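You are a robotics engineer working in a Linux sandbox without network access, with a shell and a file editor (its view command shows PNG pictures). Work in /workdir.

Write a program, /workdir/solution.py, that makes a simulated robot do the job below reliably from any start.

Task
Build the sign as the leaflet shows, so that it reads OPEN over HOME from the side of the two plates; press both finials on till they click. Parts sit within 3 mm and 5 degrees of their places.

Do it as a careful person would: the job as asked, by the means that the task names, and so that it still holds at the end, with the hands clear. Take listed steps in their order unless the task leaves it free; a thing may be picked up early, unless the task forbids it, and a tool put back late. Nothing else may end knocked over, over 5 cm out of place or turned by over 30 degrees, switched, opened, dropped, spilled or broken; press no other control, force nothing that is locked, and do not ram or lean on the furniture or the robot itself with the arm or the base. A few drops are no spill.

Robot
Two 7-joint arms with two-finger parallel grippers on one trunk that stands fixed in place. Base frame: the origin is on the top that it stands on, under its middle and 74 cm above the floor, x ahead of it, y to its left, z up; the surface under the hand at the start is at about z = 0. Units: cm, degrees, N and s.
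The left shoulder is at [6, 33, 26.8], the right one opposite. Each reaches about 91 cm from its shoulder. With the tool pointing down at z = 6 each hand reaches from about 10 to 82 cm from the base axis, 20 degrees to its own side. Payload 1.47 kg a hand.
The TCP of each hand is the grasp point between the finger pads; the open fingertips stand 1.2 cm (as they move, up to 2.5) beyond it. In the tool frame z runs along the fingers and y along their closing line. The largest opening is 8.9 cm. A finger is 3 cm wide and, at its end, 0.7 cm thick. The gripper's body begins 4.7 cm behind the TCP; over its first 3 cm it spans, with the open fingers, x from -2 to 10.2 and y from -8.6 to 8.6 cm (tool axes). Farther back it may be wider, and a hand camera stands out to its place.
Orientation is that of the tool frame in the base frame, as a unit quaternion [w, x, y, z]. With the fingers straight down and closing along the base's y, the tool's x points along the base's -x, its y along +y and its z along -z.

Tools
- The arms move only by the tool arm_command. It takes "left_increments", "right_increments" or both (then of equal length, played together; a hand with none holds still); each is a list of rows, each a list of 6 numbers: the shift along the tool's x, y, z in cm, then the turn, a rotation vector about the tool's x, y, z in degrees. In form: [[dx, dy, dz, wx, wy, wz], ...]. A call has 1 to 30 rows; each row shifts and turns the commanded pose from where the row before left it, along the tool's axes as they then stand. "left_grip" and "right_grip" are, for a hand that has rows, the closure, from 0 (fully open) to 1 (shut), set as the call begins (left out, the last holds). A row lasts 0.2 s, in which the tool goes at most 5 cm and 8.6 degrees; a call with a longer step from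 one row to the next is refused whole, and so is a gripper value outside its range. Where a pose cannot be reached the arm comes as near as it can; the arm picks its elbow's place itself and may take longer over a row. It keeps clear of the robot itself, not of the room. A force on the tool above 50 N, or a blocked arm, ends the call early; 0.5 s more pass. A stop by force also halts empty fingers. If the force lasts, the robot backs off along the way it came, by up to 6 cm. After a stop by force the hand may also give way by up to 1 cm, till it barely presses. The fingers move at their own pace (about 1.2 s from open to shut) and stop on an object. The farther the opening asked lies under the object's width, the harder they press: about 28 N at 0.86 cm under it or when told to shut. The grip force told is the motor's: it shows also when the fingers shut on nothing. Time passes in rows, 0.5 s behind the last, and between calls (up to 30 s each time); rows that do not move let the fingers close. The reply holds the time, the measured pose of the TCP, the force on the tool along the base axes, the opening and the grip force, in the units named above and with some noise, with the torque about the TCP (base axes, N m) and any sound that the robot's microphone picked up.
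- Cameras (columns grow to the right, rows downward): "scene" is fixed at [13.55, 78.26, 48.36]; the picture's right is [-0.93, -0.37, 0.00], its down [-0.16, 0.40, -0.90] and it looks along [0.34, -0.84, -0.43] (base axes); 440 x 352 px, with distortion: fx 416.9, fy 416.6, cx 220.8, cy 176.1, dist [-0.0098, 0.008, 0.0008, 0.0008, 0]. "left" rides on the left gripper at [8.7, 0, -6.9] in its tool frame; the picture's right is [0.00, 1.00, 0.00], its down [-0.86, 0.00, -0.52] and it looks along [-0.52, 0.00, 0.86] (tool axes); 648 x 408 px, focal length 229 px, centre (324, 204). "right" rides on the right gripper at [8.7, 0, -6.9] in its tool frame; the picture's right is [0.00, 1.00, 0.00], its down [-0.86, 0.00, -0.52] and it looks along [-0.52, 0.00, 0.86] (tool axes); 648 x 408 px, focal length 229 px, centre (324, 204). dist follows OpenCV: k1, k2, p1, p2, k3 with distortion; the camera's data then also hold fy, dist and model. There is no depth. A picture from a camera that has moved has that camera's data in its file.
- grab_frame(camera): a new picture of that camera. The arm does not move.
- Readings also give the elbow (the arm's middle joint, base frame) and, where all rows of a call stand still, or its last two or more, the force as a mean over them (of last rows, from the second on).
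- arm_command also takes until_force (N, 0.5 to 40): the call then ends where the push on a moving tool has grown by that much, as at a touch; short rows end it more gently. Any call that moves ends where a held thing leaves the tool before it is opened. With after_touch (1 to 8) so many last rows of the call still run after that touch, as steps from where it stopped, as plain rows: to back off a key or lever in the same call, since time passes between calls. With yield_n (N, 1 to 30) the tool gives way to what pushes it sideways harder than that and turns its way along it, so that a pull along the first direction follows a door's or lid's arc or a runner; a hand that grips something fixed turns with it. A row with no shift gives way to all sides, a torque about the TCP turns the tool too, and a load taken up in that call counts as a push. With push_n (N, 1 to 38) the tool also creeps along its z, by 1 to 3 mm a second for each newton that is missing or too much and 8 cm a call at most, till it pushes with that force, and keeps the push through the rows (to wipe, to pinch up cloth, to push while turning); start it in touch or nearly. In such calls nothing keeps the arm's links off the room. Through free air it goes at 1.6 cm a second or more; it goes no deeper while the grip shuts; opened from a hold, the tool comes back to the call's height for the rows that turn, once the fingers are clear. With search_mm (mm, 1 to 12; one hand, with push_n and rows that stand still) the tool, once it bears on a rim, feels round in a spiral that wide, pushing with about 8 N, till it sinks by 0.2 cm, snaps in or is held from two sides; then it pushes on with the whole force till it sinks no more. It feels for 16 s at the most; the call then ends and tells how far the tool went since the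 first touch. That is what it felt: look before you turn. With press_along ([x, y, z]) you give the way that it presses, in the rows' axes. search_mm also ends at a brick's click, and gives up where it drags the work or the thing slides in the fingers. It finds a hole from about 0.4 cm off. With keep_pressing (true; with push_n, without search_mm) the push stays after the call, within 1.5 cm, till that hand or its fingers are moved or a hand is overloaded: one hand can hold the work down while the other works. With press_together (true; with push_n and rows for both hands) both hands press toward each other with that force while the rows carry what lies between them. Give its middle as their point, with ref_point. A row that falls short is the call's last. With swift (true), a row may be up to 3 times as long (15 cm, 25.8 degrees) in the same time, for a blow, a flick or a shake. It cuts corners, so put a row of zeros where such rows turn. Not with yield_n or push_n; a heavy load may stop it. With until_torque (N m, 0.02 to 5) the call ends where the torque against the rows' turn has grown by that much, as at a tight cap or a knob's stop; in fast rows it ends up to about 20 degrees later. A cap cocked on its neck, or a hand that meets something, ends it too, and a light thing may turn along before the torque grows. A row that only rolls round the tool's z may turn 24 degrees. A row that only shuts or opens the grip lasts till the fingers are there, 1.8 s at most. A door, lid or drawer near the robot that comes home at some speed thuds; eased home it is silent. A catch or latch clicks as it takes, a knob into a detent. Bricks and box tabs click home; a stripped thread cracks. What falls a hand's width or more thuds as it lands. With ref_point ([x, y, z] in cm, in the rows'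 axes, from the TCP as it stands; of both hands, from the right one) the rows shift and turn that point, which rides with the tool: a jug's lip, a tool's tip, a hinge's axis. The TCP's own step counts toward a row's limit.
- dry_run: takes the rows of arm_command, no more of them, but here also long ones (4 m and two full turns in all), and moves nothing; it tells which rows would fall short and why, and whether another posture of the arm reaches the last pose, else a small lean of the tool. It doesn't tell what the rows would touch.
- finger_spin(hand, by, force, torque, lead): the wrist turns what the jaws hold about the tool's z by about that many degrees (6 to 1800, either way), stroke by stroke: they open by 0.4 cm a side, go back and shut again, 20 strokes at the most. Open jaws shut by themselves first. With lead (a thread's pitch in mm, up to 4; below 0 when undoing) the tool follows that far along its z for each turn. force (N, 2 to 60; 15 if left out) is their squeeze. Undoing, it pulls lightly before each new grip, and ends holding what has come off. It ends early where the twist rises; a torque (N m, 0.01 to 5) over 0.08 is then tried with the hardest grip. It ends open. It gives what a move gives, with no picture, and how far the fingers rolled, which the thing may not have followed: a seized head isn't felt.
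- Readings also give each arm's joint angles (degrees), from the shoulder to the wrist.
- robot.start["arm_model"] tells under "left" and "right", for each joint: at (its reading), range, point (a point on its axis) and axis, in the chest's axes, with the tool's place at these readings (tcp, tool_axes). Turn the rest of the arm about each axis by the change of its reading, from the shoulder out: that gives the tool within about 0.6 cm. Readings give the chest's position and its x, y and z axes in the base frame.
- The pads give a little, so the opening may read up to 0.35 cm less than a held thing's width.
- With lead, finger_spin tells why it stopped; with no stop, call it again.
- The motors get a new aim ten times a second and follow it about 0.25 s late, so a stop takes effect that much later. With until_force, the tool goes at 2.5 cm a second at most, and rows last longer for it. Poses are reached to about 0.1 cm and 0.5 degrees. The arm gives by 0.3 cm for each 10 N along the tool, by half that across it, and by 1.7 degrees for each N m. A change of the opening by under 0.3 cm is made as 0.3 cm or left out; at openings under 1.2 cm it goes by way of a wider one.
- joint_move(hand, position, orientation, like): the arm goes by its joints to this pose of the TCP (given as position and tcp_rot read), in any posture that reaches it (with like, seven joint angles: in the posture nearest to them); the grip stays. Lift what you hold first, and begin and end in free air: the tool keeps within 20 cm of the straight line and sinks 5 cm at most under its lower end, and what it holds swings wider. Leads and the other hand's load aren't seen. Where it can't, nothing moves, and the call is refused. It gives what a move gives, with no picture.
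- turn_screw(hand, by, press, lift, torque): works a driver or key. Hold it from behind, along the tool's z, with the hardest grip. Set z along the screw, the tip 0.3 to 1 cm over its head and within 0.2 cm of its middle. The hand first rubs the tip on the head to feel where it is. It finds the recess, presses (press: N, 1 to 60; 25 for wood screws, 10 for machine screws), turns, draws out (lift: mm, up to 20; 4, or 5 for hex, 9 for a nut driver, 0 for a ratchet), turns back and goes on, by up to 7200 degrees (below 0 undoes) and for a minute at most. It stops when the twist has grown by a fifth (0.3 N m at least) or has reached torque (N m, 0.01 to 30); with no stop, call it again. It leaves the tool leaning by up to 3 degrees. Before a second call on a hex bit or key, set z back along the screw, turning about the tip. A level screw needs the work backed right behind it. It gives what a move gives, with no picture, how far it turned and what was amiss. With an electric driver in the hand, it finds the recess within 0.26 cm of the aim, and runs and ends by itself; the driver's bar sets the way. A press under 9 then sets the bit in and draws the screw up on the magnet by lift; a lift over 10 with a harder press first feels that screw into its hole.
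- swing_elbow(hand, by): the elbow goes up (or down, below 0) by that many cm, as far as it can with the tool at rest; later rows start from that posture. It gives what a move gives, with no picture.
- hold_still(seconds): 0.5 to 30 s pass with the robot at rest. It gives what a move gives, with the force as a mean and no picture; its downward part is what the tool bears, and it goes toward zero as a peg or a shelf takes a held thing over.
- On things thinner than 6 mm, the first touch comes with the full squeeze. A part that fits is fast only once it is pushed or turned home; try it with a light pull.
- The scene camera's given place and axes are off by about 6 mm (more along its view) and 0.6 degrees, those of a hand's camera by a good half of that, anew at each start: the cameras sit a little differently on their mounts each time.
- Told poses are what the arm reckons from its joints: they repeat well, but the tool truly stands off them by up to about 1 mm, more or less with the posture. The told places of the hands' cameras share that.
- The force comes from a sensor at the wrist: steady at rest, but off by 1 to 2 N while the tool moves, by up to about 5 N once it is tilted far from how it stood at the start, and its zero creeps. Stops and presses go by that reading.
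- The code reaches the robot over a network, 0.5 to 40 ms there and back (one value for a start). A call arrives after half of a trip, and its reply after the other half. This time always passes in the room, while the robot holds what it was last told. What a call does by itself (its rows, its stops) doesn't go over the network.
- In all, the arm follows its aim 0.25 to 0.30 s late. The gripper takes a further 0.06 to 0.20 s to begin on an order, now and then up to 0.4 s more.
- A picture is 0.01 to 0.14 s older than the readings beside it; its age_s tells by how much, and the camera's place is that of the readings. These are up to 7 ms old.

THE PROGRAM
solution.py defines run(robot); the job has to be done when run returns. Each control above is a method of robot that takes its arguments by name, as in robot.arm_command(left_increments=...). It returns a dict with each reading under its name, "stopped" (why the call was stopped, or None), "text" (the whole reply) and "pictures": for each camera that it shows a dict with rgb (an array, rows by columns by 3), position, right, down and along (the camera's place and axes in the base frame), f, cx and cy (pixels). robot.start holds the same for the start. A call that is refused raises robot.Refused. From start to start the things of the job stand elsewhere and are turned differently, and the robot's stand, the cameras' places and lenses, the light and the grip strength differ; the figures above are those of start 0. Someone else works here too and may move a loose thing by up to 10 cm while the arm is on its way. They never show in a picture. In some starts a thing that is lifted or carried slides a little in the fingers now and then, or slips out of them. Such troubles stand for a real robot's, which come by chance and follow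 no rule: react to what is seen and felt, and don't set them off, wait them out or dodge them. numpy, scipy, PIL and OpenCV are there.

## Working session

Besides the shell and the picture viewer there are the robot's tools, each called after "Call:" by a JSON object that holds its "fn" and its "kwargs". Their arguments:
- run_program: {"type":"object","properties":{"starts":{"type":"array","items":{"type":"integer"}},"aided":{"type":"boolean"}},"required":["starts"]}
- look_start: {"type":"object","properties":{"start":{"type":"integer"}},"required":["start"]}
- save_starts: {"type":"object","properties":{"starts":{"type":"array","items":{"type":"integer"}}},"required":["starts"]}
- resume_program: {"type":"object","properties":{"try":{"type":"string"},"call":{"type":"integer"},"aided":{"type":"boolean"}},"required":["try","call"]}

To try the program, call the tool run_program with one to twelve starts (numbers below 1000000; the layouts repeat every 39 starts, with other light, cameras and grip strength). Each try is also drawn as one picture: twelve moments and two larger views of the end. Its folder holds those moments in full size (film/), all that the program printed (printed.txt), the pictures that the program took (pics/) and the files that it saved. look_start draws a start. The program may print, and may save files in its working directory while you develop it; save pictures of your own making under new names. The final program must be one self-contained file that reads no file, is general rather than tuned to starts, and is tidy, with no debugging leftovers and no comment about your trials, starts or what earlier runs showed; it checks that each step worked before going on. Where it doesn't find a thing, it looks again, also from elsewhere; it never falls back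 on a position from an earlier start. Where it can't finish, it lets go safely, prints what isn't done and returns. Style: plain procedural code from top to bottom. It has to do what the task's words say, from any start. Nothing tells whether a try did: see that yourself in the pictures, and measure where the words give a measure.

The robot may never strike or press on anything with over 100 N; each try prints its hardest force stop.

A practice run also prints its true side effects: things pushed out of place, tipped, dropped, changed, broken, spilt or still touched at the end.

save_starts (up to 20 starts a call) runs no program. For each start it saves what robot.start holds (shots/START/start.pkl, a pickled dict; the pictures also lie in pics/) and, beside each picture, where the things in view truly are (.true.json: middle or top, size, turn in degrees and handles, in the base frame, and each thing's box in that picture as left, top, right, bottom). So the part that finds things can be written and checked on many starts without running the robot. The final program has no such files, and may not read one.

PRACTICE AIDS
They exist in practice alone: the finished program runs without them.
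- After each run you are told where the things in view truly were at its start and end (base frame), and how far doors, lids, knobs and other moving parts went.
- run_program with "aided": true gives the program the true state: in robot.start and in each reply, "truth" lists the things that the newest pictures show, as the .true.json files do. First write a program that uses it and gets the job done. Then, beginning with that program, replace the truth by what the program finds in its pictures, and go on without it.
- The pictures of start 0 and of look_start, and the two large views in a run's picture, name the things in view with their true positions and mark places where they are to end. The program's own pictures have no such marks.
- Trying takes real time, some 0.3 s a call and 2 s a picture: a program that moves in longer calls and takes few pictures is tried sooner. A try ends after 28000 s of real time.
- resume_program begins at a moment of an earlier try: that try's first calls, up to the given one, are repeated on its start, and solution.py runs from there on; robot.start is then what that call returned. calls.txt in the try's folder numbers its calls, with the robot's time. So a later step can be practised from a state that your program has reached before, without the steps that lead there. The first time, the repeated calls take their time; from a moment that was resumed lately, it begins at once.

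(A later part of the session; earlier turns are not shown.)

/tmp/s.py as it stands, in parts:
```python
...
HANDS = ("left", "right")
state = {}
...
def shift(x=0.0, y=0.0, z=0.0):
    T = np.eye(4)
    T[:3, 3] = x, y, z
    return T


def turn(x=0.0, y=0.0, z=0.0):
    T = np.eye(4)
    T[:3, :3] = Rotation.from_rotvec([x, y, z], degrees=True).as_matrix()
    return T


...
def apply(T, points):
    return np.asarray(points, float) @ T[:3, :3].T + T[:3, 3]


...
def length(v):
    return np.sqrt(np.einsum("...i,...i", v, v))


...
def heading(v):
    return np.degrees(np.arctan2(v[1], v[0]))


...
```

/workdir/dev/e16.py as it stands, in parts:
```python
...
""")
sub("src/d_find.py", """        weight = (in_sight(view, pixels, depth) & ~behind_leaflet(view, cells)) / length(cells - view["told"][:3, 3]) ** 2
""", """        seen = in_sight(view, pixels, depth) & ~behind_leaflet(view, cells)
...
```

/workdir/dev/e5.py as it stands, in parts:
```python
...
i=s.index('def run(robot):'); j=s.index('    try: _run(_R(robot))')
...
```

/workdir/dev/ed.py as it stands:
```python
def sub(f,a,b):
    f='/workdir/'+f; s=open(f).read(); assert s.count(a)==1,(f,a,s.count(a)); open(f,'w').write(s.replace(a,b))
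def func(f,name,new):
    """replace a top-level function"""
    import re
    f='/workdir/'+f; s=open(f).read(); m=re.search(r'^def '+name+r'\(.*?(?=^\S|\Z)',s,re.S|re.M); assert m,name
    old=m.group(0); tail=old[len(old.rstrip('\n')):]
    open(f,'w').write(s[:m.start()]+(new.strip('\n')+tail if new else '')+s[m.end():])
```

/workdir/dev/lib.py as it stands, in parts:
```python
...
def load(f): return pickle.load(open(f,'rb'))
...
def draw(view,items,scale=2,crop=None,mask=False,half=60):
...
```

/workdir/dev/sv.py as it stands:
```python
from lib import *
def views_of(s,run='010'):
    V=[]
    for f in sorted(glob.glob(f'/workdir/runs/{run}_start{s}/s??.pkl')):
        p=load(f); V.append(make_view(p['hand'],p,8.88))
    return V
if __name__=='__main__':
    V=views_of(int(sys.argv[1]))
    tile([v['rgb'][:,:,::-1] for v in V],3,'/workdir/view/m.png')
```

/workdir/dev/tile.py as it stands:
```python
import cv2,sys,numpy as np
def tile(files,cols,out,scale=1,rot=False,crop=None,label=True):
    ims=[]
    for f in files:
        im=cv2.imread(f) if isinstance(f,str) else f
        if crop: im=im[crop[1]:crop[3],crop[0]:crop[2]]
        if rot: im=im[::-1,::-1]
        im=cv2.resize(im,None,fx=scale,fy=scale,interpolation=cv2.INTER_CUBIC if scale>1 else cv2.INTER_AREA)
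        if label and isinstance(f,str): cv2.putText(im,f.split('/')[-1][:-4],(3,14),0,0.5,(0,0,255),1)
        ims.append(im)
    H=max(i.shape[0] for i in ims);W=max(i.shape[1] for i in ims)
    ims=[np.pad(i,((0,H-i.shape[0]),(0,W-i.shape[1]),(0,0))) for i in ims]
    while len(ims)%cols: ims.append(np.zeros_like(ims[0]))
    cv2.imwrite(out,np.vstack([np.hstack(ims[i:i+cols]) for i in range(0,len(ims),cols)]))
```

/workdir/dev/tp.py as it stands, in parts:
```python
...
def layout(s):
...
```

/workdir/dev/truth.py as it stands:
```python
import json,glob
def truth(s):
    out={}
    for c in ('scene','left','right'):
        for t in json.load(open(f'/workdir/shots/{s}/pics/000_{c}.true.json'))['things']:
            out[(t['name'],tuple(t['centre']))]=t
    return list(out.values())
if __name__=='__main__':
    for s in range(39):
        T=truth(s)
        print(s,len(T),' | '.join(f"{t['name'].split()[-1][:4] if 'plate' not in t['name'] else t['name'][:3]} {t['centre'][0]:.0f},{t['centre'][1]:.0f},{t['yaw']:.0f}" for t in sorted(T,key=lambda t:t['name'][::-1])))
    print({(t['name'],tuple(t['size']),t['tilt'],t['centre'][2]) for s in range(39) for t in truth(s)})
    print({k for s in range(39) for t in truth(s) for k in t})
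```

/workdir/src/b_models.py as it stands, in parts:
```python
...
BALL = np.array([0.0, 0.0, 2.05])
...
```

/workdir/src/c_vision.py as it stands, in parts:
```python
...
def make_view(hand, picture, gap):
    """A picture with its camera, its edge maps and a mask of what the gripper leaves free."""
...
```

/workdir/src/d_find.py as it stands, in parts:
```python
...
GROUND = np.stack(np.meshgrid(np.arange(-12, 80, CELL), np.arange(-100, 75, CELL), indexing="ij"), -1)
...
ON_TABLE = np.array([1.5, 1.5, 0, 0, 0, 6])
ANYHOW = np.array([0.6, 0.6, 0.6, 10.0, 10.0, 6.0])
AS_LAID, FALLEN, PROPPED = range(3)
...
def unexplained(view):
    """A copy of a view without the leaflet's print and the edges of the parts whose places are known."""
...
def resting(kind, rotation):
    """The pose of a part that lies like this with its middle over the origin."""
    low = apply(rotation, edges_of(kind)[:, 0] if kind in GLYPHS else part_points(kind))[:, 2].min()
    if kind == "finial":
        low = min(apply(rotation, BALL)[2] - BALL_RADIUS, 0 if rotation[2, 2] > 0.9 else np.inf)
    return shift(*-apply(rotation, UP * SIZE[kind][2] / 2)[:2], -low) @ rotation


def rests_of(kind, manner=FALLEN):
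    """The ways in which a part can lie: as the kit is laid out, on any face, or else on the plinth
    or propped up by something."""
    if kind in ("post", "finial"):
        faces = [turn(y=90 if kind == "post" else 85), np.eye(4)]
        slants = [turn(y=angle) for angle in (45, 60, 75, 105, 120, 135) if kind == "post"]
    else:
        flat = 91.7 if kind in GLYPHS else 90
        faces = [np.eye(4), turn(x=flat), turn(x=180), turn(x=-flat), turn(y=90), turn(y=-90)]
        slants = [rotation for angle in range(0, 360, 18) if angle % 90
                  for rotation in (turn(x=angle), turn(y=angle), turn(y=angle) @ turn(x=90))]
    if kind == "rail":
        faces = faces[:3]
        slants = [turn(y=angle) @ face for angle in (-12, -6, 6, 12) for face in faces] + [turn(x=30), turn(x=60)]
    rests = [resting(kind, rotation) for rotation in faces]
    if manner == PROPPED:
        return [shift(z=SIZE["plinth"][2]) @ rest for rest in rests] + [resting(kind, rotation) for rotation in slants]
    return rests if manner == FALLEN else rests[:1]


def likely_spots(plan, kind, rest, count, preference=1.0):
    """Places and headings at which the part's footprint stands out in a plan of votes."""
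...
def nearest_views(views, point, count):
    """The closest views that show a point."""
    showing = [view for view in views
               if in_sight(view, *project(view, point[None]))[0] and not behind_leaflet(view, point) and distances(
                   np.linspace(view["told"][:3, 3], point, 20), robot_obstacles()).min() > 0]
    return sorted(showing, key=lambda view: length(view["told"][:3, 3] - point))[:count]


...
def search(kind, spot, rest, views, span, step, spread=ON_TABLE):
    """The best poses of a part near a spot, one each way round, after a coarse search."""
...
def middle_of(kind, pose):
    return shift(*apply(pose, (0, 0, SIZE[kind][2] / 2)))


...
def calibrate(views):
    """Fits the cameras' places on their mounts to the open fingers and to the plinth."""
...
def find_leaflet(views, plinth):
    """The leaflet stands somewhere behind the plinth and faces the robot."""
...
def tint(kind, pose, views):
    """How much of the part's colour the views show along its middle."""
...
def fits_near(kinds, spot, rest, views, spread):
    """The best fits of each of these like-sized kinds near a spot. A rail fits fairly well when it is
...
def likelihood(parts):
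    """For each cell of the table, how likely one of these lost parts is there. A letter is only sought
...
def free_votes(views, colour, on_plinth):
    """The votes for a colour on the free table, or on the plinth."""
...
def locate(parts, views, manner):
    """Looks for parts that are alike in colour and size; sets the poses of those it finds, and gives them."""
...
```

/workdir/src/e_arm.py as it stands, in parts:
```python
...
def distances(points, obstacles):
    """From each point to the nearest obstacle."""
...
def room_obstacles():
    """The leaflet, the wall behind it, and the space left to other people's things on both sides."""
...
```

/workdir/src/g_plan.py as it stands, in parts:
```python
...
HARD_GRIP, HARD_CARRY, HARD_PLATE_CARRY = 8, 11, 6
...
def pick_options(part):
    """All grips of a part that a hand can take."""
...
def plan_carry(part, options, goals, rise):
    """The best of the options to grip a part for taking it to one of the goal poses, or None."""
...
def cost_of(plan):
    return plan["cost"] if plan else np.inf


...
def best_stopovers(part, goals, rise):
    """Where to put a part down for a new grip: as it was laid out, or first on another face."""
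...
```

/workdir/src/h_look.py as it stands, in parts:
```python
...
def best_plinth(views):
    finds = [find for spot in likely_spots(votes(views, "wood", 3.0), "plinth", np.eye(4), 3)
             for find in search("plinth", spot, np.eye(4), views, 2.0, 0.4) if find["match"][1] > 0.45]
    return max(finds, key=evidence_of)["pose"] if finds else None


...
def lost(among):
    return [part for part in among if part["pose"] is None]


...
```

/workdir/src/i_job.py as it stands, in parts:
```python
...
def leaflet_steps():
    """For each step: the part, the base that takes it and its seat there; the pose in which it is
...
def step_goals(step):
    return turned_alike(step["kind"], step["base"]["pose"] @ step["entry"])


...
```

```bash
cd /workdir && cat src/g_plan.py; cat dev/t67.py | head -50; cat dev/rp.py | head -60
```

```text
# ---------------------------------------------------------------- planning

SLOT_DEPTH = 1.6
JAW_PLAY, RELEASE_PLAY = 1.4, 0.6
HARD_GRIP, HARD_CARRY, HARD_PLATE_CARRY = 8, 11, 6
COLUMN_BERTH = 3.5


def holds(kind, upright):
    """Ways to hold a part: closing axis, spot, width, how far the fingertips pass the spot, cost."""
    if kind in GLYPHS:
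        return ([(1, (x, 0, 5), GLYPH_THICKNESS, 1.3, 3 * abs(x)) for x in (0, -1.2, 1.2)]
                + [(0, (0, 0, 5), 4.1, 1.7, 4), (0, (0, 0, 2.6), 4.3, 1, 5), (2, (0, 0, 3.45), 6.9, 1, 7)])
    if kind == "post":
        return [(axis, (0, 0, z), 1.8, 1.3, abs(z - 6) / 5) for z in (4.5, 6, 7.8) for axis in (0, 1)]
    if kind == "finial":
        return [(1, BALL, 2 * BALL_RADIUS, 1.3, 0), (2, (0, 0, 1.7), 3.4, 1.3, 3)]
    if kind == "rail":
        return [(axis, (x, 0, 1.1), SIZE[kind][axis], past, abs(x) / 4)
                for x in (0, -PITCH, PITCH) for axis, past in ((1, 0.7), (2, 0.0))]
    span = SIZE[kind][0]
    if upright:
        return [(1, (x, 0, 2), 1.6, -0.5, abs(x) / 3) for x in (0, 2 - span / 2, span / 2 - 2)]
    return ([(1, (x, 0, z), 1.6, 1, 1) for x in (2.5 - span / 2, span / 2 - 2.5) for z in (1.8, 2.6)]
            + [(2, (x, 0, 1.8), 3.6, 1, 1) for x in (0, 3 - span / 2, span / 2 - 3)]
            + [(0, (0, 0, 1.8), span, 1, 4)] * (span + JAW_PLAY < FULL_GAP))


def grips_for(kind, pose):
    """Tool poses that grip a part where it rests, with their widths and costs."""
    found, floor = [], max(0, apply(pose, part_points(kind))[:, 2].min()) + 0.25
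    for axis, spot, width, past, cost in holds(kind, pose[2, 2] > 0.9):
        slope = np.arcsin(np.clip(pose[2, axis], -1, 1))
        frame = shift(*apply(pose, spot)) @ turn(z=heading(pose[:3, axis]) - 90) @ turn(x=np.degrees(slope))
        reach = min(past, (frame[2, 3] - floor - (width / 2 + 1.4) * abs(np.sin(slope))) / np.cos(slope))
        if abs(slope) > 0.85 or reach < min(past, -0.45):
            continue
        for lean in (0, 15, -15, 30, -30, 45, -45, 60, -60):
            side = np.sign(lean or 1) * 1.55
            corner = (frame @ shift(side * (1 - abs(lean) / 45), 0, -reach) @ turn(y=lean)
                      @ shift(x=-side, z=fingertip(width)))
            found += [(corner @ DOWN @ turn(z=flip), width, cost + (lean / 35) ** 2 + 3 * abs(slope))
                      for flip in (0, 180)]
    if not found:
        return np.zeros((0, 4, 4)), np.zeros(0), np.zeros(0)
    poses, widths, costs = map(np.array, zip(*found))
    body = hand_points(FULL_GAP)[0]
    clear = [distances(apply(each, body[body[:, 2] < -4.6]), part_obstacles(kind, pose)).min() > 0.2 for each in poses]
    costs += 0.5 * np.maximum(7 - distances((poses @ MOUNT)[:, :3, 3], part_obstacles(kind, pose)), 0)
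    return poses[clear], widths[clear], costs[clear]


def table_room(poses, width, slack=0.0):
    """The room between the hand's body and the table, or 0 where the fingers would come too low."""
    points, margins = hand_points(round(width, 1))
    heights = placed(poses, points)[..., 2] + slack
    return np.where(heights.min(1) > 0.15, heights[:, margins > 0.4].min(1) - 1, 0)


def approaches(hand, poses, outs, widths, wider, obstacles, loads=None):
    """For tool poses and the shifts that lead away from them: the postures at the outer ends and their
    costs. The fingers stand at widths plus wider; loads holds the points of what is carried.
    Once a part is in the hand, a little less room will do."""
    shifts, slack = np.tile(np.eye(4), (len(poses), 1, 1)), 0.3 if state["load"] else 0.0
    room, spare = np.zeros(len(poses)), np.full(len(poses), COLUMN_BERTH)
    for width in np.unique(widths):
        room[widths == width] = table_room(poses[widths == width], width, slack)
    columns = robot_obstacles()[3::3]
    sunk = 0 if loads is None else np.minimum(distances(loads, obstacles).min(1), 0)
    for share in (0, 0.1, 0.3, 0.6, 1):
        shifts[:, :3, 3] = share * outs
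        for width in np.unique(widths[room > 0.1]):
            chosen = (widths == width) & (room > 0.1)
            passing = (shifts @ poses)[chosen]
            room[chosen] = np.minimum(room[chosen], hand_room(passing, width + wider, obstacles) + slack / 2)
            if distances(passing[:, :3, 3], columns).min() < 16:
                spare[chosen] = np.minimum(spare[chosen], hand_room(passing, width + wider, columns))
        if loads is not None:
            room = np.minimum(room, distances(loads + share * outs[:, None], obstacles).min(1) - sunk + 0.3)
    best, costs, clear = np.zeros((len(poses), 7)), np.full(len(poses), np.inf), np.flatnonzero(room > 0.1)
    if len(clear):
        q, cost = postures(hand, poses[clear])
        index, seed = np.nonzero(np.isfinite(cost))
        if len(index):
            q, cost, index = q[index, seed], cost[index, seed], clear[index]
            outer, arrived = converge(hand, (shifts @ poses)[index], q)
            arm = np.minimum(*(arm_room(hand, each, 3.0, obstacles + [TABLE]) for each in (q, outer)))
            cost = np.maximum(cost, awkwardness(hand, outer)) + np.where(arrived & (arm > 1), 0, np.inf)
            cost += np.clip(1 - arm / 4, 0, 1) * 2 + np.clip(1 - room[index], 0, 1) * 4
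            cost += (COLUMN_BERTH - spare[index]) * 8 + np.maximum(doubt(hand, q, 3.0), doubt(hand, outer, 3.0))
            for i in np.argsort(-cost):
                best[index[i]], costs[index[i]] = outer[i], cost[i]
    return best, costs


def pick_options(part):
    """All grips of a part that a hand can take."""
    kind, pose = part["kind"], part["pose"]
    poses, widths, costs = (np.concatenate([column] * 2) for column in grips_for(kind, pose))
    outs, options = np.tile(UP * 8, (len(poses), 1)), []
    outs[len(poses) // 2:] = -poses[len(poses) // 2:, :3, 2] * 8 + UP
    points = apply(pose, part_points(kind))
    costs[len(poses) // 2:] += 0.3 if points[:, 2].min() < 1 else 6
    for hand in HANDS if len(poses) else ():
        q, cost = approaches(hand, poses, outs, widths, JAW_PLAY, obstacles_for(hand, part, alone=True),
                             np.tile(points, (len(poses), 1, 1)))
        options += [{"hand": hand, "grip": inv(pose) @ poses[i], "width": widths[i], "out": outs[i], "posture": q[i],
                     "cost": costs[i] + cost[i]} for i in np.flatnonzero(np.isfinite(cost))]
    return options


def put_options(hand, part, grips, widths, goals, rise):
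    """For each grip the best of the goal poses: its index, the posture above it and a cost."""
    poses = (goals[None] @ grips[:, None]).reshape(-1, 4, 4)
    q, cost = approaches(hand, poses, np.tile(UP * rise, (len(poses), 1)),
                         np.repeat(widths, len(goals)), RELEASE_PLAY, obstacles_for(hand, part, alone=True))
    cost = cost.reshape(len(grips), -1)
    best = np.arange(len(grips)), cost.argmin(1)
    return best[1], q.reshape(len(grips), -1, 7)[best], cost[best]


def turned_alike(kind, pose):
    count = SYMMETRY.get(kind, 1)
    return np.array([pose @ turn(z=360 * i / count) for i in range(count)])


def lean_cost(poses):
    return (np.degrees(np.arccos(np.clip(-poses[..., 2, 2], -1, 1))) / 40) ** 2


def unfit(pose, width):
    """A first cost of letting go of a part with the tool at this pose."""
    return lean_cost(pose) if table_room(pose[None], width)[0] > 0.1 else np.inf


def plan_carry(part, options, goals, rise):
    """The best of the options to grip a part for taking it to one of the goal poses, or None."""
    best = None
    for hand in HANDS if len(goals) else ():
        change = 0.4 * parked(hand)
        plans = [{**option, "cost": option["cost"] + unfit(goals[0] @ option["grip"], option["width"]) + change}
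                 for option in options if option["hand"] == hand]
        plans = sorted((plan for plan in plans if np.isfinite(plan["cost"])), key=cost_of)
        for i in range(0, len(plans), 8):
            batch = plans[i:i + 8]
            if batch[0]["cost"] + 0.5 > cost_of(best):
                break
            _, _, costs = put_options(hand, part, np.array([plan["grip"] for plan in batch]),
                                      np.array([plan["width"] for plan in batch]), goals, rise)
            whole = [{**plan, "cost": plan["cost"] + cost} for plan, cost in zip(batch, costs)]
            best = min([best] + whole, key=cost_of)
    return best


def cost_of(plan):
    return plan["cost"] if plan else np.inf


def open_places(part, rest=None):
    """Poses in which a part can be put down in the open, away from the sign: as it was laid out,
    unless another way to rest is given."""
    plinth, rest = state["parts"][0]["pose"], rests_of(part["kind"])[0] if rest is None else rest
    cells = np.dstack([GROUND, np.full(GROUND.shape[:2], 1.5)])[::4, ::4].reshape(-1, 3)
    offsets = cells - state["leaflet"][:3, 3]
    cells = cells[(cells[:, 0] > 14) & (offsets[:, 0] < -4) & (offsets[:, 1] > -28) & (offsets[:, 1] < 40)]
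    obstacles, sign = obstacles_for("left", part, alone=True), [block(plinth, (-17.5, 17.5), (-5.6, 40), (0, 3))]
    room = np.minimum(distances(cells, obstacles) - min(max(SIZE[part["kind"]]) / 2, 6.5), distances(cells, sign) - 4)
    worth, places = np.minimum(room, 6) - length(cells - plinth[:3, 3]) / 30, []
    while len(places) < 8 * 12 and room[worth.argmax()] > 0.5 and np.isfinite(worth.max()):
        cell = cells[worth.argmax()]
        places += [shift(*cell[:2]) @ turn(z=yaw) @ rest for yaw in range(0, 360, 30)]
        worth[length(cells - cell) < 9] = -np.inf
    places = np.array(places).reshape(-1, 4, 4)
    points = placed(places, part_points(part["kind"]))
    return places[[distances(each, obstacles).min() > 0.4 and distances(each, robot_obstacles()).min() > 7
                   for each in points]]


def stopovers(part, rest, goals, rise):
    """The places at which a part best rests like this on its way to one of the goal poses, and the
    cost of carrying it on from there."""
    places = open_places(part, rest)
    grips, widths, costs = grips_for(part["kind"], rest)
    if not (len(places) and len(grips) and len(goals)):
        return places[:0], np.inf
    grips, onward = inv(rest) @ grips, np.full(len(places), np.inf)
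    costs = costs + [unfit(goals[0] @ grip, width) for grip, width in zip(grips, widths)]
    likely = np.argsort(costs)[:max(min(340 // len(goals), np.isfinite(costs).sum()), 1)]
    for hand in HANDS:
        totals = costs[likely] + put_options(hand, part, grips[likely], widths[likely], goals, rise)[2]
        for total, i in sorted(zip(totals, likely))[:2]:
            if np.isfinite(total):
                _, picks = approaches(hand, places @ grips[i], np.tile(UP * 8, (len(places), 1)),
                                      np.full(len(places), widths[i]), JAW_PLAY, obstacles_for(hand, part, alone=True))
                onward = np.minimum(onward, total + picks)
    best = np.argsort(onward)[:24]
    return places[best[onward[best] < onward.min() + 3]], onward.min()


def best_stopovers(part, goals, rise):
    """Where to put a part down for a new grip: as it was laid out, or first on another face."""
    (usual, *others), options = rests_of(part["kind"]), pick_options(part)
    places = stopovers(part, usual, goals, rise)[0]
    choices = [(cost_of(plan_carry(part, options, places, 4)), places)]
    if options and choices[0][0] > 2 * HARD_CARRY:
        for rest in others:
            between, onward = stopovers(part, rest, places, 4)
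            choices.append((cost_of(plan_carry(part, options, between, 4)) + onward, between))
    return min(choices, key=lambda choice: choice[0])[1]


def free_pulls(part):
    """The shifts that take a part into the open, clear of other things and of the table's edge, best first."""
    points, plinth = apply(part["pose"], part_points(part["kind"])) + 0.3 * UP, state["parts"][0]["pose"]
    obstacles = obstacles_for("left", part, alone=True)
    pulls = np.array([(x, y, 0) for reach in (5, 10, 18) for x, y in arc(0, 0, reach, reach)[::2]]) @ plinth[:3, :3].T
    room = distances(points + np.linspace(0, 1, 13)[:, None, None, None] * pulls[:, None], obstacles).min(2)
    landed = points[None] * (1, 1, 0) + pulls[:, None] + UP
    clear = (room.min(0) > np.minimum(room[0], 0.2) - 0.15) & (landed[..., 0].min(1) > min(12, points[:, 0].min()))
    worth = np.minimum(distances(landed, obstacles).min(1), 6) + np.minimum(distances(landed, obstacles).mean(1), 6)
    return pulls[[i for i in np.argsort(length(landed.mean(1) - plinth[:3, 3]) / 8 - worth) if clear[i]]]


def plan_touch(spot, leans, part, stroke):
    """The best way to lower the shut fingertips to a spot and then make a stroke against a part, or None."""
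    ways = np.array([turn(z=yaw) @ turn(y=lean) @ turn(z=spin) @ DOWN @ shift(z=-fingertip(0))
                     for yaw in range(0, 360, 30) for lean in leans for spin in ((0, 90, 180, 270) if lean else (0,))])
    ways[:, 2, 3] -= placed(ways, hand_points(0.0)[0])[..., 2].min(1)
    poses, shut, plans = shift(*spot) @ ways, np.zeros(len(ways)), [None]
    for hand in HANDS:
        q, cost = approaches(hand, poses, np.tile(UP * 4, (len(ways), 1)), shut, 0, obstacles_for(hand, alone=True))
        others = obstacles_for(hand, part, alone=True)
        cost += approaches(hand, poses, np.tile(stroke, (len(ways), 1)), shut, 0, others)[1]
        cost += 10 * lean_cost(poses) + 0.4 * parked(hand)
        plans.append({"hand": hand, "posture": q[cost.argmin()], "way": ways[cost.argmin()], "cost": cost.min()})
    return min(plans, key=cost_of)


def options_among(part, others):
    """All grips of a part that a hand could take if only these other parts were there."""
    parts, state["parts"] = state["parts"], others
    options = pick_options(part)
    state["parts"] = parts
    return options


def pick_cost(part, others):
    return min(map(cost_of, options_among(part, others)), default=np.inf)


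def sign_parts():
    return state["parts"][:1] + state["seated"]


def shut_in_by(kind, pose):
    """The loose parts that would be hard to take once a part of this kind stands at this pose."""
    sign = sign_parts()
    return [part for part in loose() if distances(part["pose"][:3, 3], part_obstacles(kind, pose)) < 20
            and pick_cost(part, sign + [{"kind": kind, "pose": pose}]) > max(HARD_GRIP, pick_cost(part, sign) + 1)]


def loose():
    return [part for part in state["parts"][1:] if part["pose"] is not None and "seat" not in part]
from rp import *
v=replay('035_start85',132)
p=[p for p in loose() if p['kind']=='E' and p['pose'][0,3]>60][0]
print(shows_well(v,p,28),refit(p,v)[1],behind_leaflet(v,apply(p['pose'],part_points('E'))).mean())
cv2.imwrite('/workdir/view/p.png',draw(v,[('E',p['pose'])],2))
from tp import *
def replay(run,n):
    """state and view at look n of a run"""
    d=f'/workdir/runs/{run}'; state.update(load(f'{d}/snap/look{n:04d}.pkl'))
    f=sorted(glob.glob(f'{d}/pics/*.json'),key=lambda f:int(f.split('/')[-1].split('_')[0]))[3:][looks(run).index(n)]; hand=f.split('_')[-1][:-5]; p=json.load(open(f)); p['rgb']=cv2.imread(f[:-4]+'png')[:,:,::-1].copy()
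    return make_view(hand,p,gap_of(hand))
def looks(run): return sorted(int(f[-8:-4]) for f in glob.glob(f'/workdir/runs/{run}/snap/look*.pkl'))
def start_views(run):
    out=[]
    for h in HANDS:
        f=f'/workdir/runs/{run}/pics/000_{h}.json'; p=json.load(open(f)); p['rgb']=cv2.imread(f[:-4]+'png')[:,:,::-1].copy(); out.append(make_view(h,p,8.88))
    return out
```

```bash
cd /workdir/dev && cat tp.py | head -60; ls ../shots | head -50 | tr '\n' ' '; python3 - <<'E'
import json,glob
for f in glob.glob('/workdir/shots/33/pics/*scene*.true.json')+glob.glob('/workdir/shots/33/*.true.json'):
    print(f)
    t=json.load(open(f))
    print(str(t)[:1500]); break
E
```

```text
from lib import *
from truth import truth
from sv import views_of
def lying(c,yaw,back,tilt=90):
    return shift(*c)@turn(z=yaw)@turn(y=-tilt)@shift(z=-back)@turn(z=180)
def pose_of(t,letter=None):
    n=t['name'];c=t['centre'];flat=shift(c[0],c[1],0)@turn(z=t['yaw'])
    if n=='sign plinth': return 'plinth',flat
    if n=='letter rail': return 'rail',flat
    if n=='day plate': return 'day',flat
    if n=='time plate': return 'time',flat
    if n=='sign post': return 'post',lying(c,t['yaw'],6.5)
    if n=='ball finial': return 'finial',lying([c[0],c[1],1.32],t['yaw'],1.7,85)
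    if n=='sign leaflet': return 'leaflet',flat@shift(y=-9.65)
    if n=='block letter': return letter,flat
def layout(s):
    s%=39
    lists=[json.load(open(f'/workdir/shots/{s}/pics/000_{c}.true.json'))['things'] for c in ('scene','left','right')]
    lists+=[load(f) for f in glob.glob(f'/workdir/runs/010_start{s}/truth*.pkl')]
    L=[[t for t in l if t['name']=='block letter'] for l in lists]
    best=max(L,key=len); seen={}
    for l in lists:
        for t in l: seen[(t['name'],tuple(t['centre']))]=t
    extra=[t for t in seen.values() if t['name']=='block letter' and t['centre'] not in [b['centre'] for b in best]]
    out=[pose_of(t) for t in seen.values() if t['name']!='block letter' and pose_of(t)]
    letters=best+extra; names='HOMEOPEN'
    if s==7: letters=best[:2]+extra+best[2:] if False else letters
    return out+[pose_of(t,k) for t,k in zip(letters,names)],len(best)
if __name__=='__main__':
    print([(s,len(layout(s)[0]),layout(s)[1]) for s in range(39) if layout(s)[1]!=8 or len(layout(s)[0])!=16])
0 1 10 11 12 13 14 15 16 17 18 19 2 20 21 22 23 24 25 26 27 28 29 3 30 31 32 33 34 35 36 37 38 4 5 6 7 8 9 /workdir/shots/33/pics/000_scene.true.json
{'time_s': 0.0, 'things': [{'name': 'sign plinth', 'centre': [39.0, -3.0, 1.5], 'size': [36.0, 12.2, 3.0], 'yaw': -90.0, 'tilt': 0, 'foot_top_z': [0.0, 3.0], 'box': [189, 133, 280, 175]}, {'name': 'letter rail', 'centre': [28.8, -13.1, 1.1], 'size': [33.6, 3.4, 2.2], 'yaw': -91.0, 'tilt': 0, 'foot_top_z': [0.0, 2.2], 'box': [213, 169, 298, 194]}, {'name': 'block letter', 'centre': [50.8, 3.5, 3.4], 'size': [4.4, 1.8, 6.9], 'yaw': -54.0, 'tilt': 0, 'foot_top_z': [0.0, 6.9], 'box': [218, 116, 229, 129]}, {'name': 'block letter', 'centre': [18.6, 3.8, 3.4], 'size': [4.4, 1.8, 6.9], 'yaw': 2.0, 'tilt': 0, 'foot_top_z':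 [0.0, 6.9], 'box': [205, 191, 212, 205]}, {'name': 'block letter', 'centre': [27.5, 37.3, 3.4], 'size': [4.4, 1.8, 6.9], 'yaw': -19.0, 'tilt': 0, 'foot_top_z': [0.0, 6.9], 'box': [123, 154, 137, 170]}, {'name': 'block letter', 'centre': [29.4, 29.8, 3.4], 'size': [4.4, 1.8, 6.9], 'yaw': 173.0, 'tilt': 0, 'foot_top_z': [0.0, 6.9], 'box': [143, 152, 155, 169]}, {'name': 'block letter', 'centre': [27.9, 19.6, 3.4], 'size': [4.4, 1.8, 6.9], 'yaw': 112.0, 'tilt': 0, 'foot_top_z': [0.0, 6.9], 'box': [167, 164, 181, 174]}, {'name': 'block letter', 'centre': [40.9, 30.1, 3.4], 'size': [4.4, 1.8, 6.9], 'yaw': 63.0, 'tilt': 0, 'foot_top_z': [0.0, 6.9], 'box': [149, 128, 162, 142]}, {'name': 'block letter', 'centre': [33.8, 35.2, 3.4], 'size': [4.4, 1.8, 6.9], 'yaw': -29.0, 'tilt': 0, 'foot_top_z': [0.0, 6.9], 'box': [131, 140, 146, 156]}, {'name': 'block letter', 'centre': [
```

```bash
cd /workdir/dev && cat lib.py | head -50; cat > t70.py <<'E'
from tp import *
import pickle
def views(run,t0,t1):
    fs=sorted(glob.glob(f'/workdir/runs/{run}/pics/*.json'),key=lambda f:int(f.split('/')[-1].split('_')[0]))[3:]
    G=[l.split() for l in open(f'/workdir/runs/{run}/calls.txt') if 'grab_frame' in l]
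    out=[]
    for f,g in zip(fs,G):
        if t0<=float(g[1])<=t1:
            p=json.load(open(f)); p['rgb']=cv2.imread(f[:-4]+'png')[:,:,::-1].copy(); v=make_view(f.split('_')[-1][:-5],p,8.88); v['t']=float(g[1]); out.append(v)
    return out
def setup(run,layout_no):
    st=load(f'/workdir/shots/{layout_no}/start.pkl')
    kinds = ["plinth", "rail", "day", "time", "post", "post", "finial", "finial", *"HOMEOPEN"]
    state.update(robot=None, reading=st, arm_model=st["arm_model"], chest=np.array(st["chest position"]), leaflet=None, sides=(-44, 46),
                 parts=[{"kind": kind, "pose": None, "traces": []} for kind in kinds], seated=[],
                 load=None, missed=[], clicks=0, dice=np.random.default_rng(0), aimed=dict.fromkeys(HANDS, np.eye(4)),
                 camera_error=dict.fromkeys(HANDS, np.eye(4)), bias=dict.fromkeys(HANDS, np.zeros(3)))
    V=views(run,0,1e9)[:12]
    p=best_plinth(V); state['parts'][0]['pose']=p; state['leaflet']=find_leaflet(V,p)[0]
    calibrate(V)
    return V
if __name__=='__main__':
    V=setup('044_start111',33)
    print('leaflet',state['leaflet'][:3,3].round(2),heading(state['leaflet'][:3,0]))
    print([ (k,p[:3,3].round(1)) for k,p in layout(33)[0] if k in('leaflet','finial')])
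    print(distances(np.array([[54.7,-17.9,1.3]]),room_obstacles()[:1]))
    pickle.dump({k:v for k,v in state.items()},open('/tmp/s111.pkl','wb'))
E
export OMP_NUM_THREADS=1 OPENBLAS_NUM_THREADS=1; time python3 t70.py
```

```text
import glob,pickle,sys,json,time
sys.path.insert(0,'/workdir/dev')
for f in sorted(glob.glob('/workdir/src/*.py')): exec(compile(open(f).read(),f,'exec'),globals())
from tile import tile
np.set_printoptions(legacy="1.25",precision=3,suppress=True,linewidth=200)
def load(f): return pickle.load(open(f,'rb'))
def reset(): state['missed']=[]; state['dice']=np.random.default_rng(0); state['sides']=[-44,46]; state['bias']={h:np.zeros(3) for h in HANDS}; state['leaflet']=None; state['camera_error']={h:np.eye(4) for h in HANDS}
reset()
def pview(f,hand):
    p=load(f); return make_view(hand,p,p['read'][hand+'_finger_gap'] if 'read' in p else 8.88)
def draw(view,items,scale=2,crop=None,mask=False,half=60):
    im=cv2.resize(np.ascontiguousarray(view['rgb'][:,:,::-1]),None,fx=scale,fy=scale,interpolation=cv2.INTER_CUBIC)
    if mask: im[cv2.resize(view['free'],None,fx=scale,fy=scale,interpolation=0)==0,2]=120
    for kind,T in items:
        P,D=outline(kind,apply(inv(T),camera_of(view)[:3,3])); px,d=project(view,apply(T,P))
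        for u in px[(d>3)&(abs(px).max(1)<2000)]: cv2.circle(im,tuple(np.int32(np.round((u+.5)*scale-.5))),0 if scale<3 else 1,(0,0,255) if kind!='day' else (0,255,255),-1)
    if crop is not None:
        c=np.int32(project(view,np.array(crop))[0]*scale); im=np.pad(im,((600,600),(600,600),(0,0))); c=np.clip(c,0,[648*scale,408*scale])+600; h=half*scale
        im=im[c[1]-h:c[1]+h,c[0]-h:c[0]+h]
    return im
class Fake:
    class Refused(Exception): pass
    def __init__(s,n): s.start=load(f'/workdir/shots/{n}/start.pkl'); s.r=dict(s.start); s.n=0; s.t=0; s.r['truth']=[]
    def joint_move(s,hand,position,orientation,like):
        s.r=dict(s.r); s.t+=1+abs(np.array(like)-s.r[hand+'_joint angles']).max()/45; s.r[hand+'_joint angles']=like; s.r[hand+'_position']=position; s.r[hand+'_tcp_rot']=orientation; s.n+=1; return s.r
    def grab_frame(s,camera): return s.start
leaflet [56.87 -2.81  0.  ] -89.82611095313153
[('finial', array([ 51.3, -11.4,   1.2])), ('finial', array([ 53.8, -19.9,   1.2]))]
[2.27]
real	0m31.624s
user	0m26.435s
sys	0m4.996s
```

```bash
cd /workdir/dev && cat > t71.py <<'E'
from t70 import *
state.update(load('/tmp/s111.pkl'))
plinth,rail=state['parts'][:2]
steps=leaflet_steps()
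for st in steps[:8]:
    p=next(p for p in state['parts'] if p['kind']==st['kind'] and p['pose'] is None)
    p.update(base=st['base'],seat=st['seat'],pose=st['base']['pose']@st['seat']); state['seated'].append(p)
f=[p for p in lost(state['parts']) if p['kind']=='finial']
f[0]['traces']=[np.array([52.2,-12.9,1.3])]
V=views('044_start111',759,860); print([v['t'] for v in V])
c=np.array([54.7,-17.9,1.4])
U=[unexplained(v) for v in V]
plan=free_votes(U,'blue',False); i=np.unravel_index(length(GROUND-c[:2]).argmin(),plan.shape); print(plan[i[0]-4:i[0]+5,i[1]-4:i[1]+5].round(2))
for rest in rests_of('finial',FALLEN):
    for spot in likely_spots(plan,'finial',rest,3,likelihood(f)):
        vs=nearest_views(U,middle_of('finial',spot@rest)[:3,3],5)
        s=search('finial',spot,rest,vs[:4],3.0,0.5)[0] if vs else None
        print(spot[:2,3],[v['t'] for v in vs],s and (s['pose'][:3,3],s['pose'][:3,2],np.array(s['match']),tint('finial',s['pose'],vs)),[np.array(x['match']) for x in fits_near(['finial'],spot,rest,U,ON_TABLE)])
vs=nearest_views(V,c,12)
ims=[draw(v,[],4,c,half=25) for v in vs]
for im,v in zip(ims,vs): cv2.putText(im,f"{v['t']} {length(v['told'][:3,3]-c):.0f}",(4,14),0,0.45,(0,255,255),1)
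while len(ims)%6: ims.append(ims[0]*0)
cv2.imwrite('/workdir/view/p.png',np.concatenate([np.concatenate(ims[i:i+6],1) for i in range(0,len(ims),6)],0))
E
export OMP_NUM_THREADS=1 OPENBLAS_NUM_THREADS=1; time python3 t71.py
```

```text
[760.5, 762.2, 763.6, 766.0, 768.4, 774.0, 776.2, 786.5, 787.8, 791.0, 793.3, 799.9, 810.1, 812.6, 814.6, 817.2, 818.8, 821.1, 825.7, 827.5, 829.6, 833.0, 836.5, 838.8, 854.2]
[[0.   0.   0.   0.   0.03 0.04 0.04 0.02 0.01]
 [0.   0.   0.04 0.15 0.18 0.16 0.27 0.27 0.09]
 [0.   0.04 0.34 0.77 0.85 0.83 0.85 0.82 0.32]
 [0.   0.27 0.87 0.86 0.87 0.87 0.87 0.87 0.66]
 [0.08 0.58 0.87 0.76 0.84 0.87 0.87 0.87 0.79]
 [0.14 0.57 0.82 0.73 0.8  0.85 0.79 0.76 0.47]
 [0.12 0.3  0.77 0.78 0.73 0.7  0.57 0.4  0.22]
 [0.02 0.11 0.35 0.5  0.41 0.33 0.24 0.2  0.17]
 [0.   0.   0.   0.01 0.05 0.06 0.01 0.   0.02]]
[ 54.5 -17.5] [817.2, 821.1, 793.3, 774.0, 827.5] (array([ 54.034, -16.163,   1.151]), array([ 0.331, -0.94 ,  0.087]), array([91.996,  0.415]), 0.89311415) []
[31. 44.] [762.2, 836.5, 825.7, 760.5, 829.6] (array([28.922, 44.977,  1.151]), array([0.971, 0.223, 0.087]), array([-3.731,  0.284]), 0.11061357) []
[ 55.5 -20. ] [821.1, 817.2, 793.3, 774.0, 827.5] (array([ 54.098, -16.137,   1.151]), array([ 0.295, -0.951,  0.087]), array([84.048,  0.403]), 0.8924826) []
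[ 54.5 -17.5] [817.2, 821.1, 793.3, 774.0, 827.5] (array([ 54.449, -17.454,  -0.   ]), array([-0.,  0.,  1.]), array([89.438,  0.417]), 0.9752197) []
[31. 44.] [762.2, 836.5, 825.7, 760.5, 829.6] (array([31.053, 45.499, -0.   ]), array([ 0., -0.,  1.]), array([3.919, 0.296]), 0.0024799549) []
[-1.  6.] [833.0, 766.0, 763.6, 762.2, 768.4] (array([ 1.838,  4.111, -0.   ]), array([0., 0., 1.]), array([-80.192,   0.121]), 0.0) []
real	0m14.509s
user	0m10.268s
sys	0m4.283s
```

View /workdir/view/p.png

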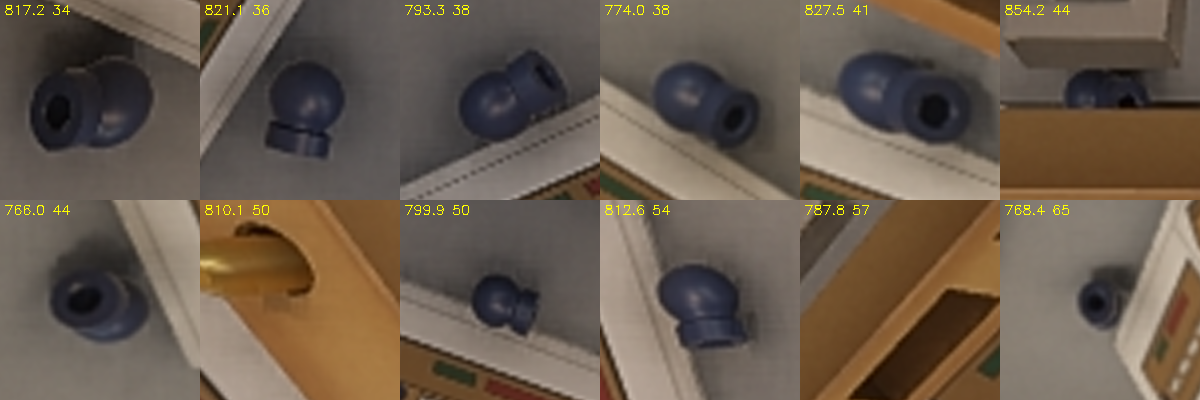

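```bash
cd /workdir/dev && cat ../src/b_models.py | sed -n 1,200p | grep -n -i -A22 "finial\|BALL" | head -120; cat > t72.py <<'E'
exec(open('t71.py').read().split("plan=free_votes")[0])
for tilt in range(60,181,15):
    rest=resting('finial',turn(y=tilt)); spot=shift(54.5,-17.5)
    vs=nearest_views(U,c,5)
    s=search('finial',spot,rest,vs[:4],3.0,0.5,ANYHOW)[0]
    print(tilt,s['pose'][:3,3],s['pose'][:3,2],np.degrees(np.arccos(s['pose'][2,2])).round(),np.array(s['match']),apply(s['pose'],BALL))
E
export OMP_NUM_THREADS=1 OPENBLAS_NUM_THREADS=1; time python3 t72.py
```

```text
7:        "finial": (2.7, 2.7, 3.4), "day": (12.0, 1.6, 3.6), "time": (7.0, 1.6, 3.6),
8-        "leaflet": (42.0, 19.3, 26.5), **dict.fromkeys("HOMEPN", (4.4, 1.8, 6.9))}
9:COLOUR = {"plinth": "wood", "rail": "wood", "post": "blue", "finial": "blue",
10-          "day": "red", "time": "green", **dict.fromkeys("HOMEPN", "white")}
11:SYMMETRY = {"post": 4, "finial": 12, **dict.fromkeys(("H", "O", "M", "rail", "day", "time"), 2)}
12-PITCH = 6.2
13-LETTER_X = [PITCH * k for k in (-1.5, -0.5, 0.5, 1.5)]
14-POST_X = (-15.0, 15.0)
15-ROW_Y, PLATE_Y = 1.6, -3.6
16-PLATE_X = {"day": -4.5, "time": 7.0}
17-PLAY = 0.1
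18-FOOT, GLYPH_THICKNESS = 1.6, 1.4
19-SHOULDER, PIN_RADIUS = 9.4, 0.45
20:BALL_RADIUS, COLLAR_RADIUS, COLLAR_HEIGHT, BORE_RADIUS = 1.33, 1.12, 0.86, 0.58
21:BALL = np.array([0.0, 0.0, 2.05])
22-LEAFLET_FACE, LEAFLET_LEAN = 31.0, 29.7
23-
24-
25-def arc(x, y, a, b, start=0, end=345):
26-    t = np.radians(np.arange(start, end + 1, 15))
27-    return list(zip(x + a * np.cos(t), y + b * np.sin(t)))
28-
29-
30-def oblong(x, y, width, depth):
31-    a, b = width / 2, depth / 2
32-    return [(x - a, y - b), (x + a, y - b), (x + a, y + b), (x - a, y + b)]
33-
34-
35-# Outlines run anticlockwise, holes clockwise.
36-GLYPHS = {
37-    "H": [[(-2.08, 1.6), (-1.05, 1.6), (-1.05, 4.05), (1.05, 4.05), (1.05, 1.6), (2.08, 1.6), (2.08, 6.9),
38-           (1.05, 6.9), (1.05, 5), (-1.05, 5), (-1.05, 6.9), (-2.08, 6.9)]],
39-    "O": [arc(0, 4.22, 2.16, 2.68), arc(0, 4.22, 1.1, 1.65)[::-1]],
40-    "M": [[(-2.08, 1.6), (-1.07, 1.6), (-1.07, 4.4), (-0.53, 3.1), (0.53, 3.1), (1.07, 4.4), (1.07, 1.6),
41-           (2.08, 1.6), (2.08, 6.9), (0.85, 6.9), (0, 4.55), (-0.85, 6.9), (-2.08, 6.9)]],
42-    "E": [[(-2.08, 1.6), (2.08, 1.6), (2.08, 2.8), (-1.04, 2.8), (-1.04, 3.85), (1.5, 3.85), (1.5, 4.9),
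43-           (-1.04, 4.9), (-1.04, 5.92), (2.08, 5.92), (2.08, 6.9), (-2.08, 6.9)]],
--
104:    if kind == "finial":
105-        return np.concatenate([prism(arc(0, 0, COLLAR_RADIUS, COLLAR_RADIUS), 0, COLLAR_HEIGHT, 0.3),
106-                               rim(arc(0, 0, BORE_RADIUS, BORE_RADIUS)[::2], 0, 1.0, -UP)])
107-    return prism(oblong(0, 0, width, depth), 0, height, 0.4)
108-
109-
110-@lru_cache(None)
111-def glyph_mask(kind):
112-    """The letter's face in 0.5 mm cells, a little shrunk."""
113-    mask = np.zeros((160, 120), np.uint8)
114-    cv2.fillPoly(mask, [np.int32(np.round(np.array(loop) * 20 + (60, 10))) for loop in GLYPHS[kind]], 1)
115-    return cv2.erode(mask, np.ones((3, 3), np.uint8)) > 0
116-
117-
118-def inside(kind, p):
119-    """Which points lie within the part, for parts that can hide their own edges."""
120-    x, y, z = p[..., 0], p[..., 1], p[..., 2]
121-    if kind in GLYPHS:
122-        face = glyph_mask(kind)[np.clip(z * 20 + 10.5, 0, 159).astype(int),
123-                                np.clip(x * 20 + 60.5, 0, 119).astype(int)]
124-        return ((face & (abs(y) < GLYPH_THICKNESS / 2 - 0.03))
125-                | ((abs(x) < 2.17) & (abs(y) < 0.87) & (z > 0.03) & (z < FOOT - 0.03)))
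126:    if kind == "finial":
127:        return ((length(p - BALL) < BALL_RADIUS - 0.03)
128-                | ((np.hypot(x, y) < COLLAR_RADIUS - 0.04) & (z > 0.03) & (z < COLLAR_HEIGHT - 0.03)))
129-    return (abs(x) < 0.87) & (abs(y) < 0.87) & (z > 0.03) & (z < SHOULDER - 0.03)
130-
131-
132:def ball_outline(centre, radius, eye, count):
133-    sight = unit(eye - centre)
134-    side = unit(np.cross(sight, (0.13, 0.29, 0.95)))
135-    t = np.linspace(0, 2 * np.pi, count, endpoint=False)[:, None]
136-    out = np.cos(t) * side + np.sin(t) * np.cross(sight, side)
137-    lean = radius / length(eye - centre)
138-    return centre + radius * (out * np.sqrt(max(0, 1 - lean ** 2)) + lean * sight), np.cross(sight, out)
139-
140-
141-def shaft_outline(radius, low, high, eye, count):
142-    side = unit(np.cross(eye, UP)) * radius
143-    axis = np.outer(np.linspace(low, high, count), UP)
144-    return np.concatenate([axis + side, axis - side]), np.tile(UP, (2 * count, 1))
145-
146-
147-def outline(kind, eye):
148-    """Points and directions of the edges that are seen from eye, in the part's frame."""
149-    rows = edges_of(kind)
150-    facing = np.einsum("nij,nj->ni", rows[:, 2:], unit(eye - rows[:, 0]))
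151-    rounded = abs((rows[:, 2] * rows[:, 3]).sum(1) - 0.95) < 0.045
152-    rows = rows[np.where(rounded, facing.prod(1) < 0, facing.max(1) > 0.1)]
153-    pieces = [(rows[:, 0], rows[:, 1])]
154:    if kind == "finial":
155:        pieces += [ball_outline(BALL, BALL_RADIUS, eye, 36)]
156-    if kind == "post":
157-        tip = SIZE["post"][2] - PIN_RADIUS
158:        points, directions = ball_outline(tip * UP, PIN_RADIUS, eye, 12)
159-        pieces += [shaft_outline(PIN_RADIUS, SHOULDER + 0.2, tip, eye, 10),
160-                   (points[points[:, 2] > tip], directions[points[:, 2] > tip])]
161-    points, directions = (np.concatenate(column) for column in zip(*pieces))
162:    if kind in GLYPHS or kind in ("finial", "post"):
163-        rays = points[:, None] + unit(eye - points)[:, None] * 0.15 * 1.3 ** np.arange(14)[:, None]
164-        seen = ~inside(kind, rays).any(1)
165-        points, directions = points[seen], directions[seen]
166-    return points, directions
167-
[760.5, 762.2, 763.6, 766.0, 768.4, 774.0, 776.2, 786.5, 787.8, 791.0, 793.3, 799.9, 810.1, 812.6, 814.6, 817.2, 818.8, 821.1, 825.7, 827.5, 829.6, 833.0, 836.5, 838.8, 854.2]
60 [ 55.122 -16.35    0.39 ] [-0.206 -0.848  0.488] 61.0 [53.568  0.366] [ 54.699 -18.089   1.39 ]
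75 [ 52.969 -17.235   0.789] [ 0.863 -0.421  0.279] 74.0 [7.197 0.302] [ 54.738 -18.098   1.361]
90 [ 54.101 -16.212   0.789] [ 0.298 -0.911  0.286] 73.0 [51.858  0.367] [ 54.713 -18.079   1.375]
105 [ 53.938 -16.42    2.192] [ 0.386 -0.837 -0.389] 113.0 [198.088   0.539] [ 54.728 -18.135   1.395]
120 [ 53.93  -16.428   2.206] [ 0.394 -0.826 -0.403] 114.0 [197.914   0.537] [ 54.737 -18.122   1.38 ]
135 [ 54.093 -16.45    2.503] [ 0.287 -0.811 -0.511] 121.0 [115.275   0.435] [ 54.681 -18.112   1.456]
150 [ 53.65  -18.36    3.011] [ 0.258  0.556 -0.79 ] 142.0 [53.539  0.355] [ 54.18  -17.221   1.392]
165 [ 54.13  -17.941   3.354] [ 0.267 -0.072 -0.961] 164.0 [-40.376   0.248] [ 54.678 -18.088   1.384]
180 [ 54.588 -17.36    3.446] [-0.05  -0.006 -0.999] 177.0 [-91.185   0.191] [ 54.485 -17.373   1.398]
real	0m6.443s
user	0m5.669s
sys	0m0.775s
```

```bash
cd /workdir/dev && python3 - <<'E'
from ed import *
sub("src/d_find.py",'''        slants = [turn(y=angle) for angle in (45, 60, 75, 105, 120, 135) if kind == "post"]
''','''        slants = [turn(y=angle) for angle in (105, 120, 135, *((45, 60, 75) if kind == "post" else (150, 165, 180)))]
''')
E
cat > t73.py <<'E'
exec(open('t71.py').read().split("U=[unexpl")[0])
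import itertools
for p in state['parts']:
    if p['pose'] is None and p['kind']!='finial': p['pose']=shift(-200,0,0)
for manner in (1,2):
    t=time.time(); got=locate(f,V,manner); print(manner,[(p['pose'][:3,3],p['pose'][:3,2],p['excess']) for p in got],round(time.time()-t,1))
part=f[0]; step=steps[8]; goals=step_goals(step)
for tilt in (None,105,120,135,150,165,180):
  for yaw in ((0,) if tilt is None else (0,90,180,270)):
    if tilt: part['pose']=shift(54.5,-17.5)@turn(z=yaw)@resting('finial',turn(y=tilt))
    t=time.time(); o=pick_options(part); plan=plan_carry(part,o,goals,step['depth']+2.5)
    c2=None
    if cost_of(plan)>HARD_CARRY:
        pl=best_stopovers(part,goals,step['depth']+2.5); c2=cost_of(plan_carry(part,o,pl,4))
    print(tilt,yaw,len(o),round(cost_of(plan),1),c2,round(time.time()-t,1))
E
export OMP_NUM_THREADS=1 OPENBLAS_NUM_THREADS=1; time python3 t73.py
```

```text
[760.5, 762.2, 763.6, 766.0, 768.4, 774.0, 776.2, 786.5, 787.8, 791.0, 793.3, 799.9, 810.1, 812.6, 814.6, 817.2, 818.8, 821.1, 825.7, 827.5, 829.6, 833.0, 836.5, 838.8, 854.2]
1 [] 5.7
2 [(array([ 53.88 , -16.455,   2.178]), array([ 0.401, -0.828, -0.391]), 0.09040403275276537)] 12.4
None 0 1 inf 15.003306970086747 6.1
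105 0 6 inf inf 5.8
105 90 10 inf 5.33670581195847 13.1
105 180 56 11.0 2.20358478034047 18.0
105 270 8 inf 7.334508508996805 9.7
120 0 6 inf inf 6.6
120 90 4 inf 6.615465449872612 8.5
120 180 26 inf 8.040414020991996 21.4
120 270 8 inf 6.575942623313033 13.0
135 0 6 inf inf 5.5
135 90 0 inf inf 5.0
135 180 8 inf inf 5.3
135 270 0 inf inf 5.3
150 0 6 inf inf 6.6
150 90 0 inf inf 6.1
150 180 10 inf inf 6.8
150 270 0 inf inf 6.2
165 0 10 inf inf 6.8
165 90 0 inf inf 6.0
165 180 10 inf inf 6.7
165 270 0 inf inf 5.9
180 0 10 inf inf 6.7
180 90 0 inf inf 6.1
180 180 10 inf inf 6.6
180 270 0 inf inf 5.3
real	3m40.643s
user	3m32.696s
sys	0m7.740s
```

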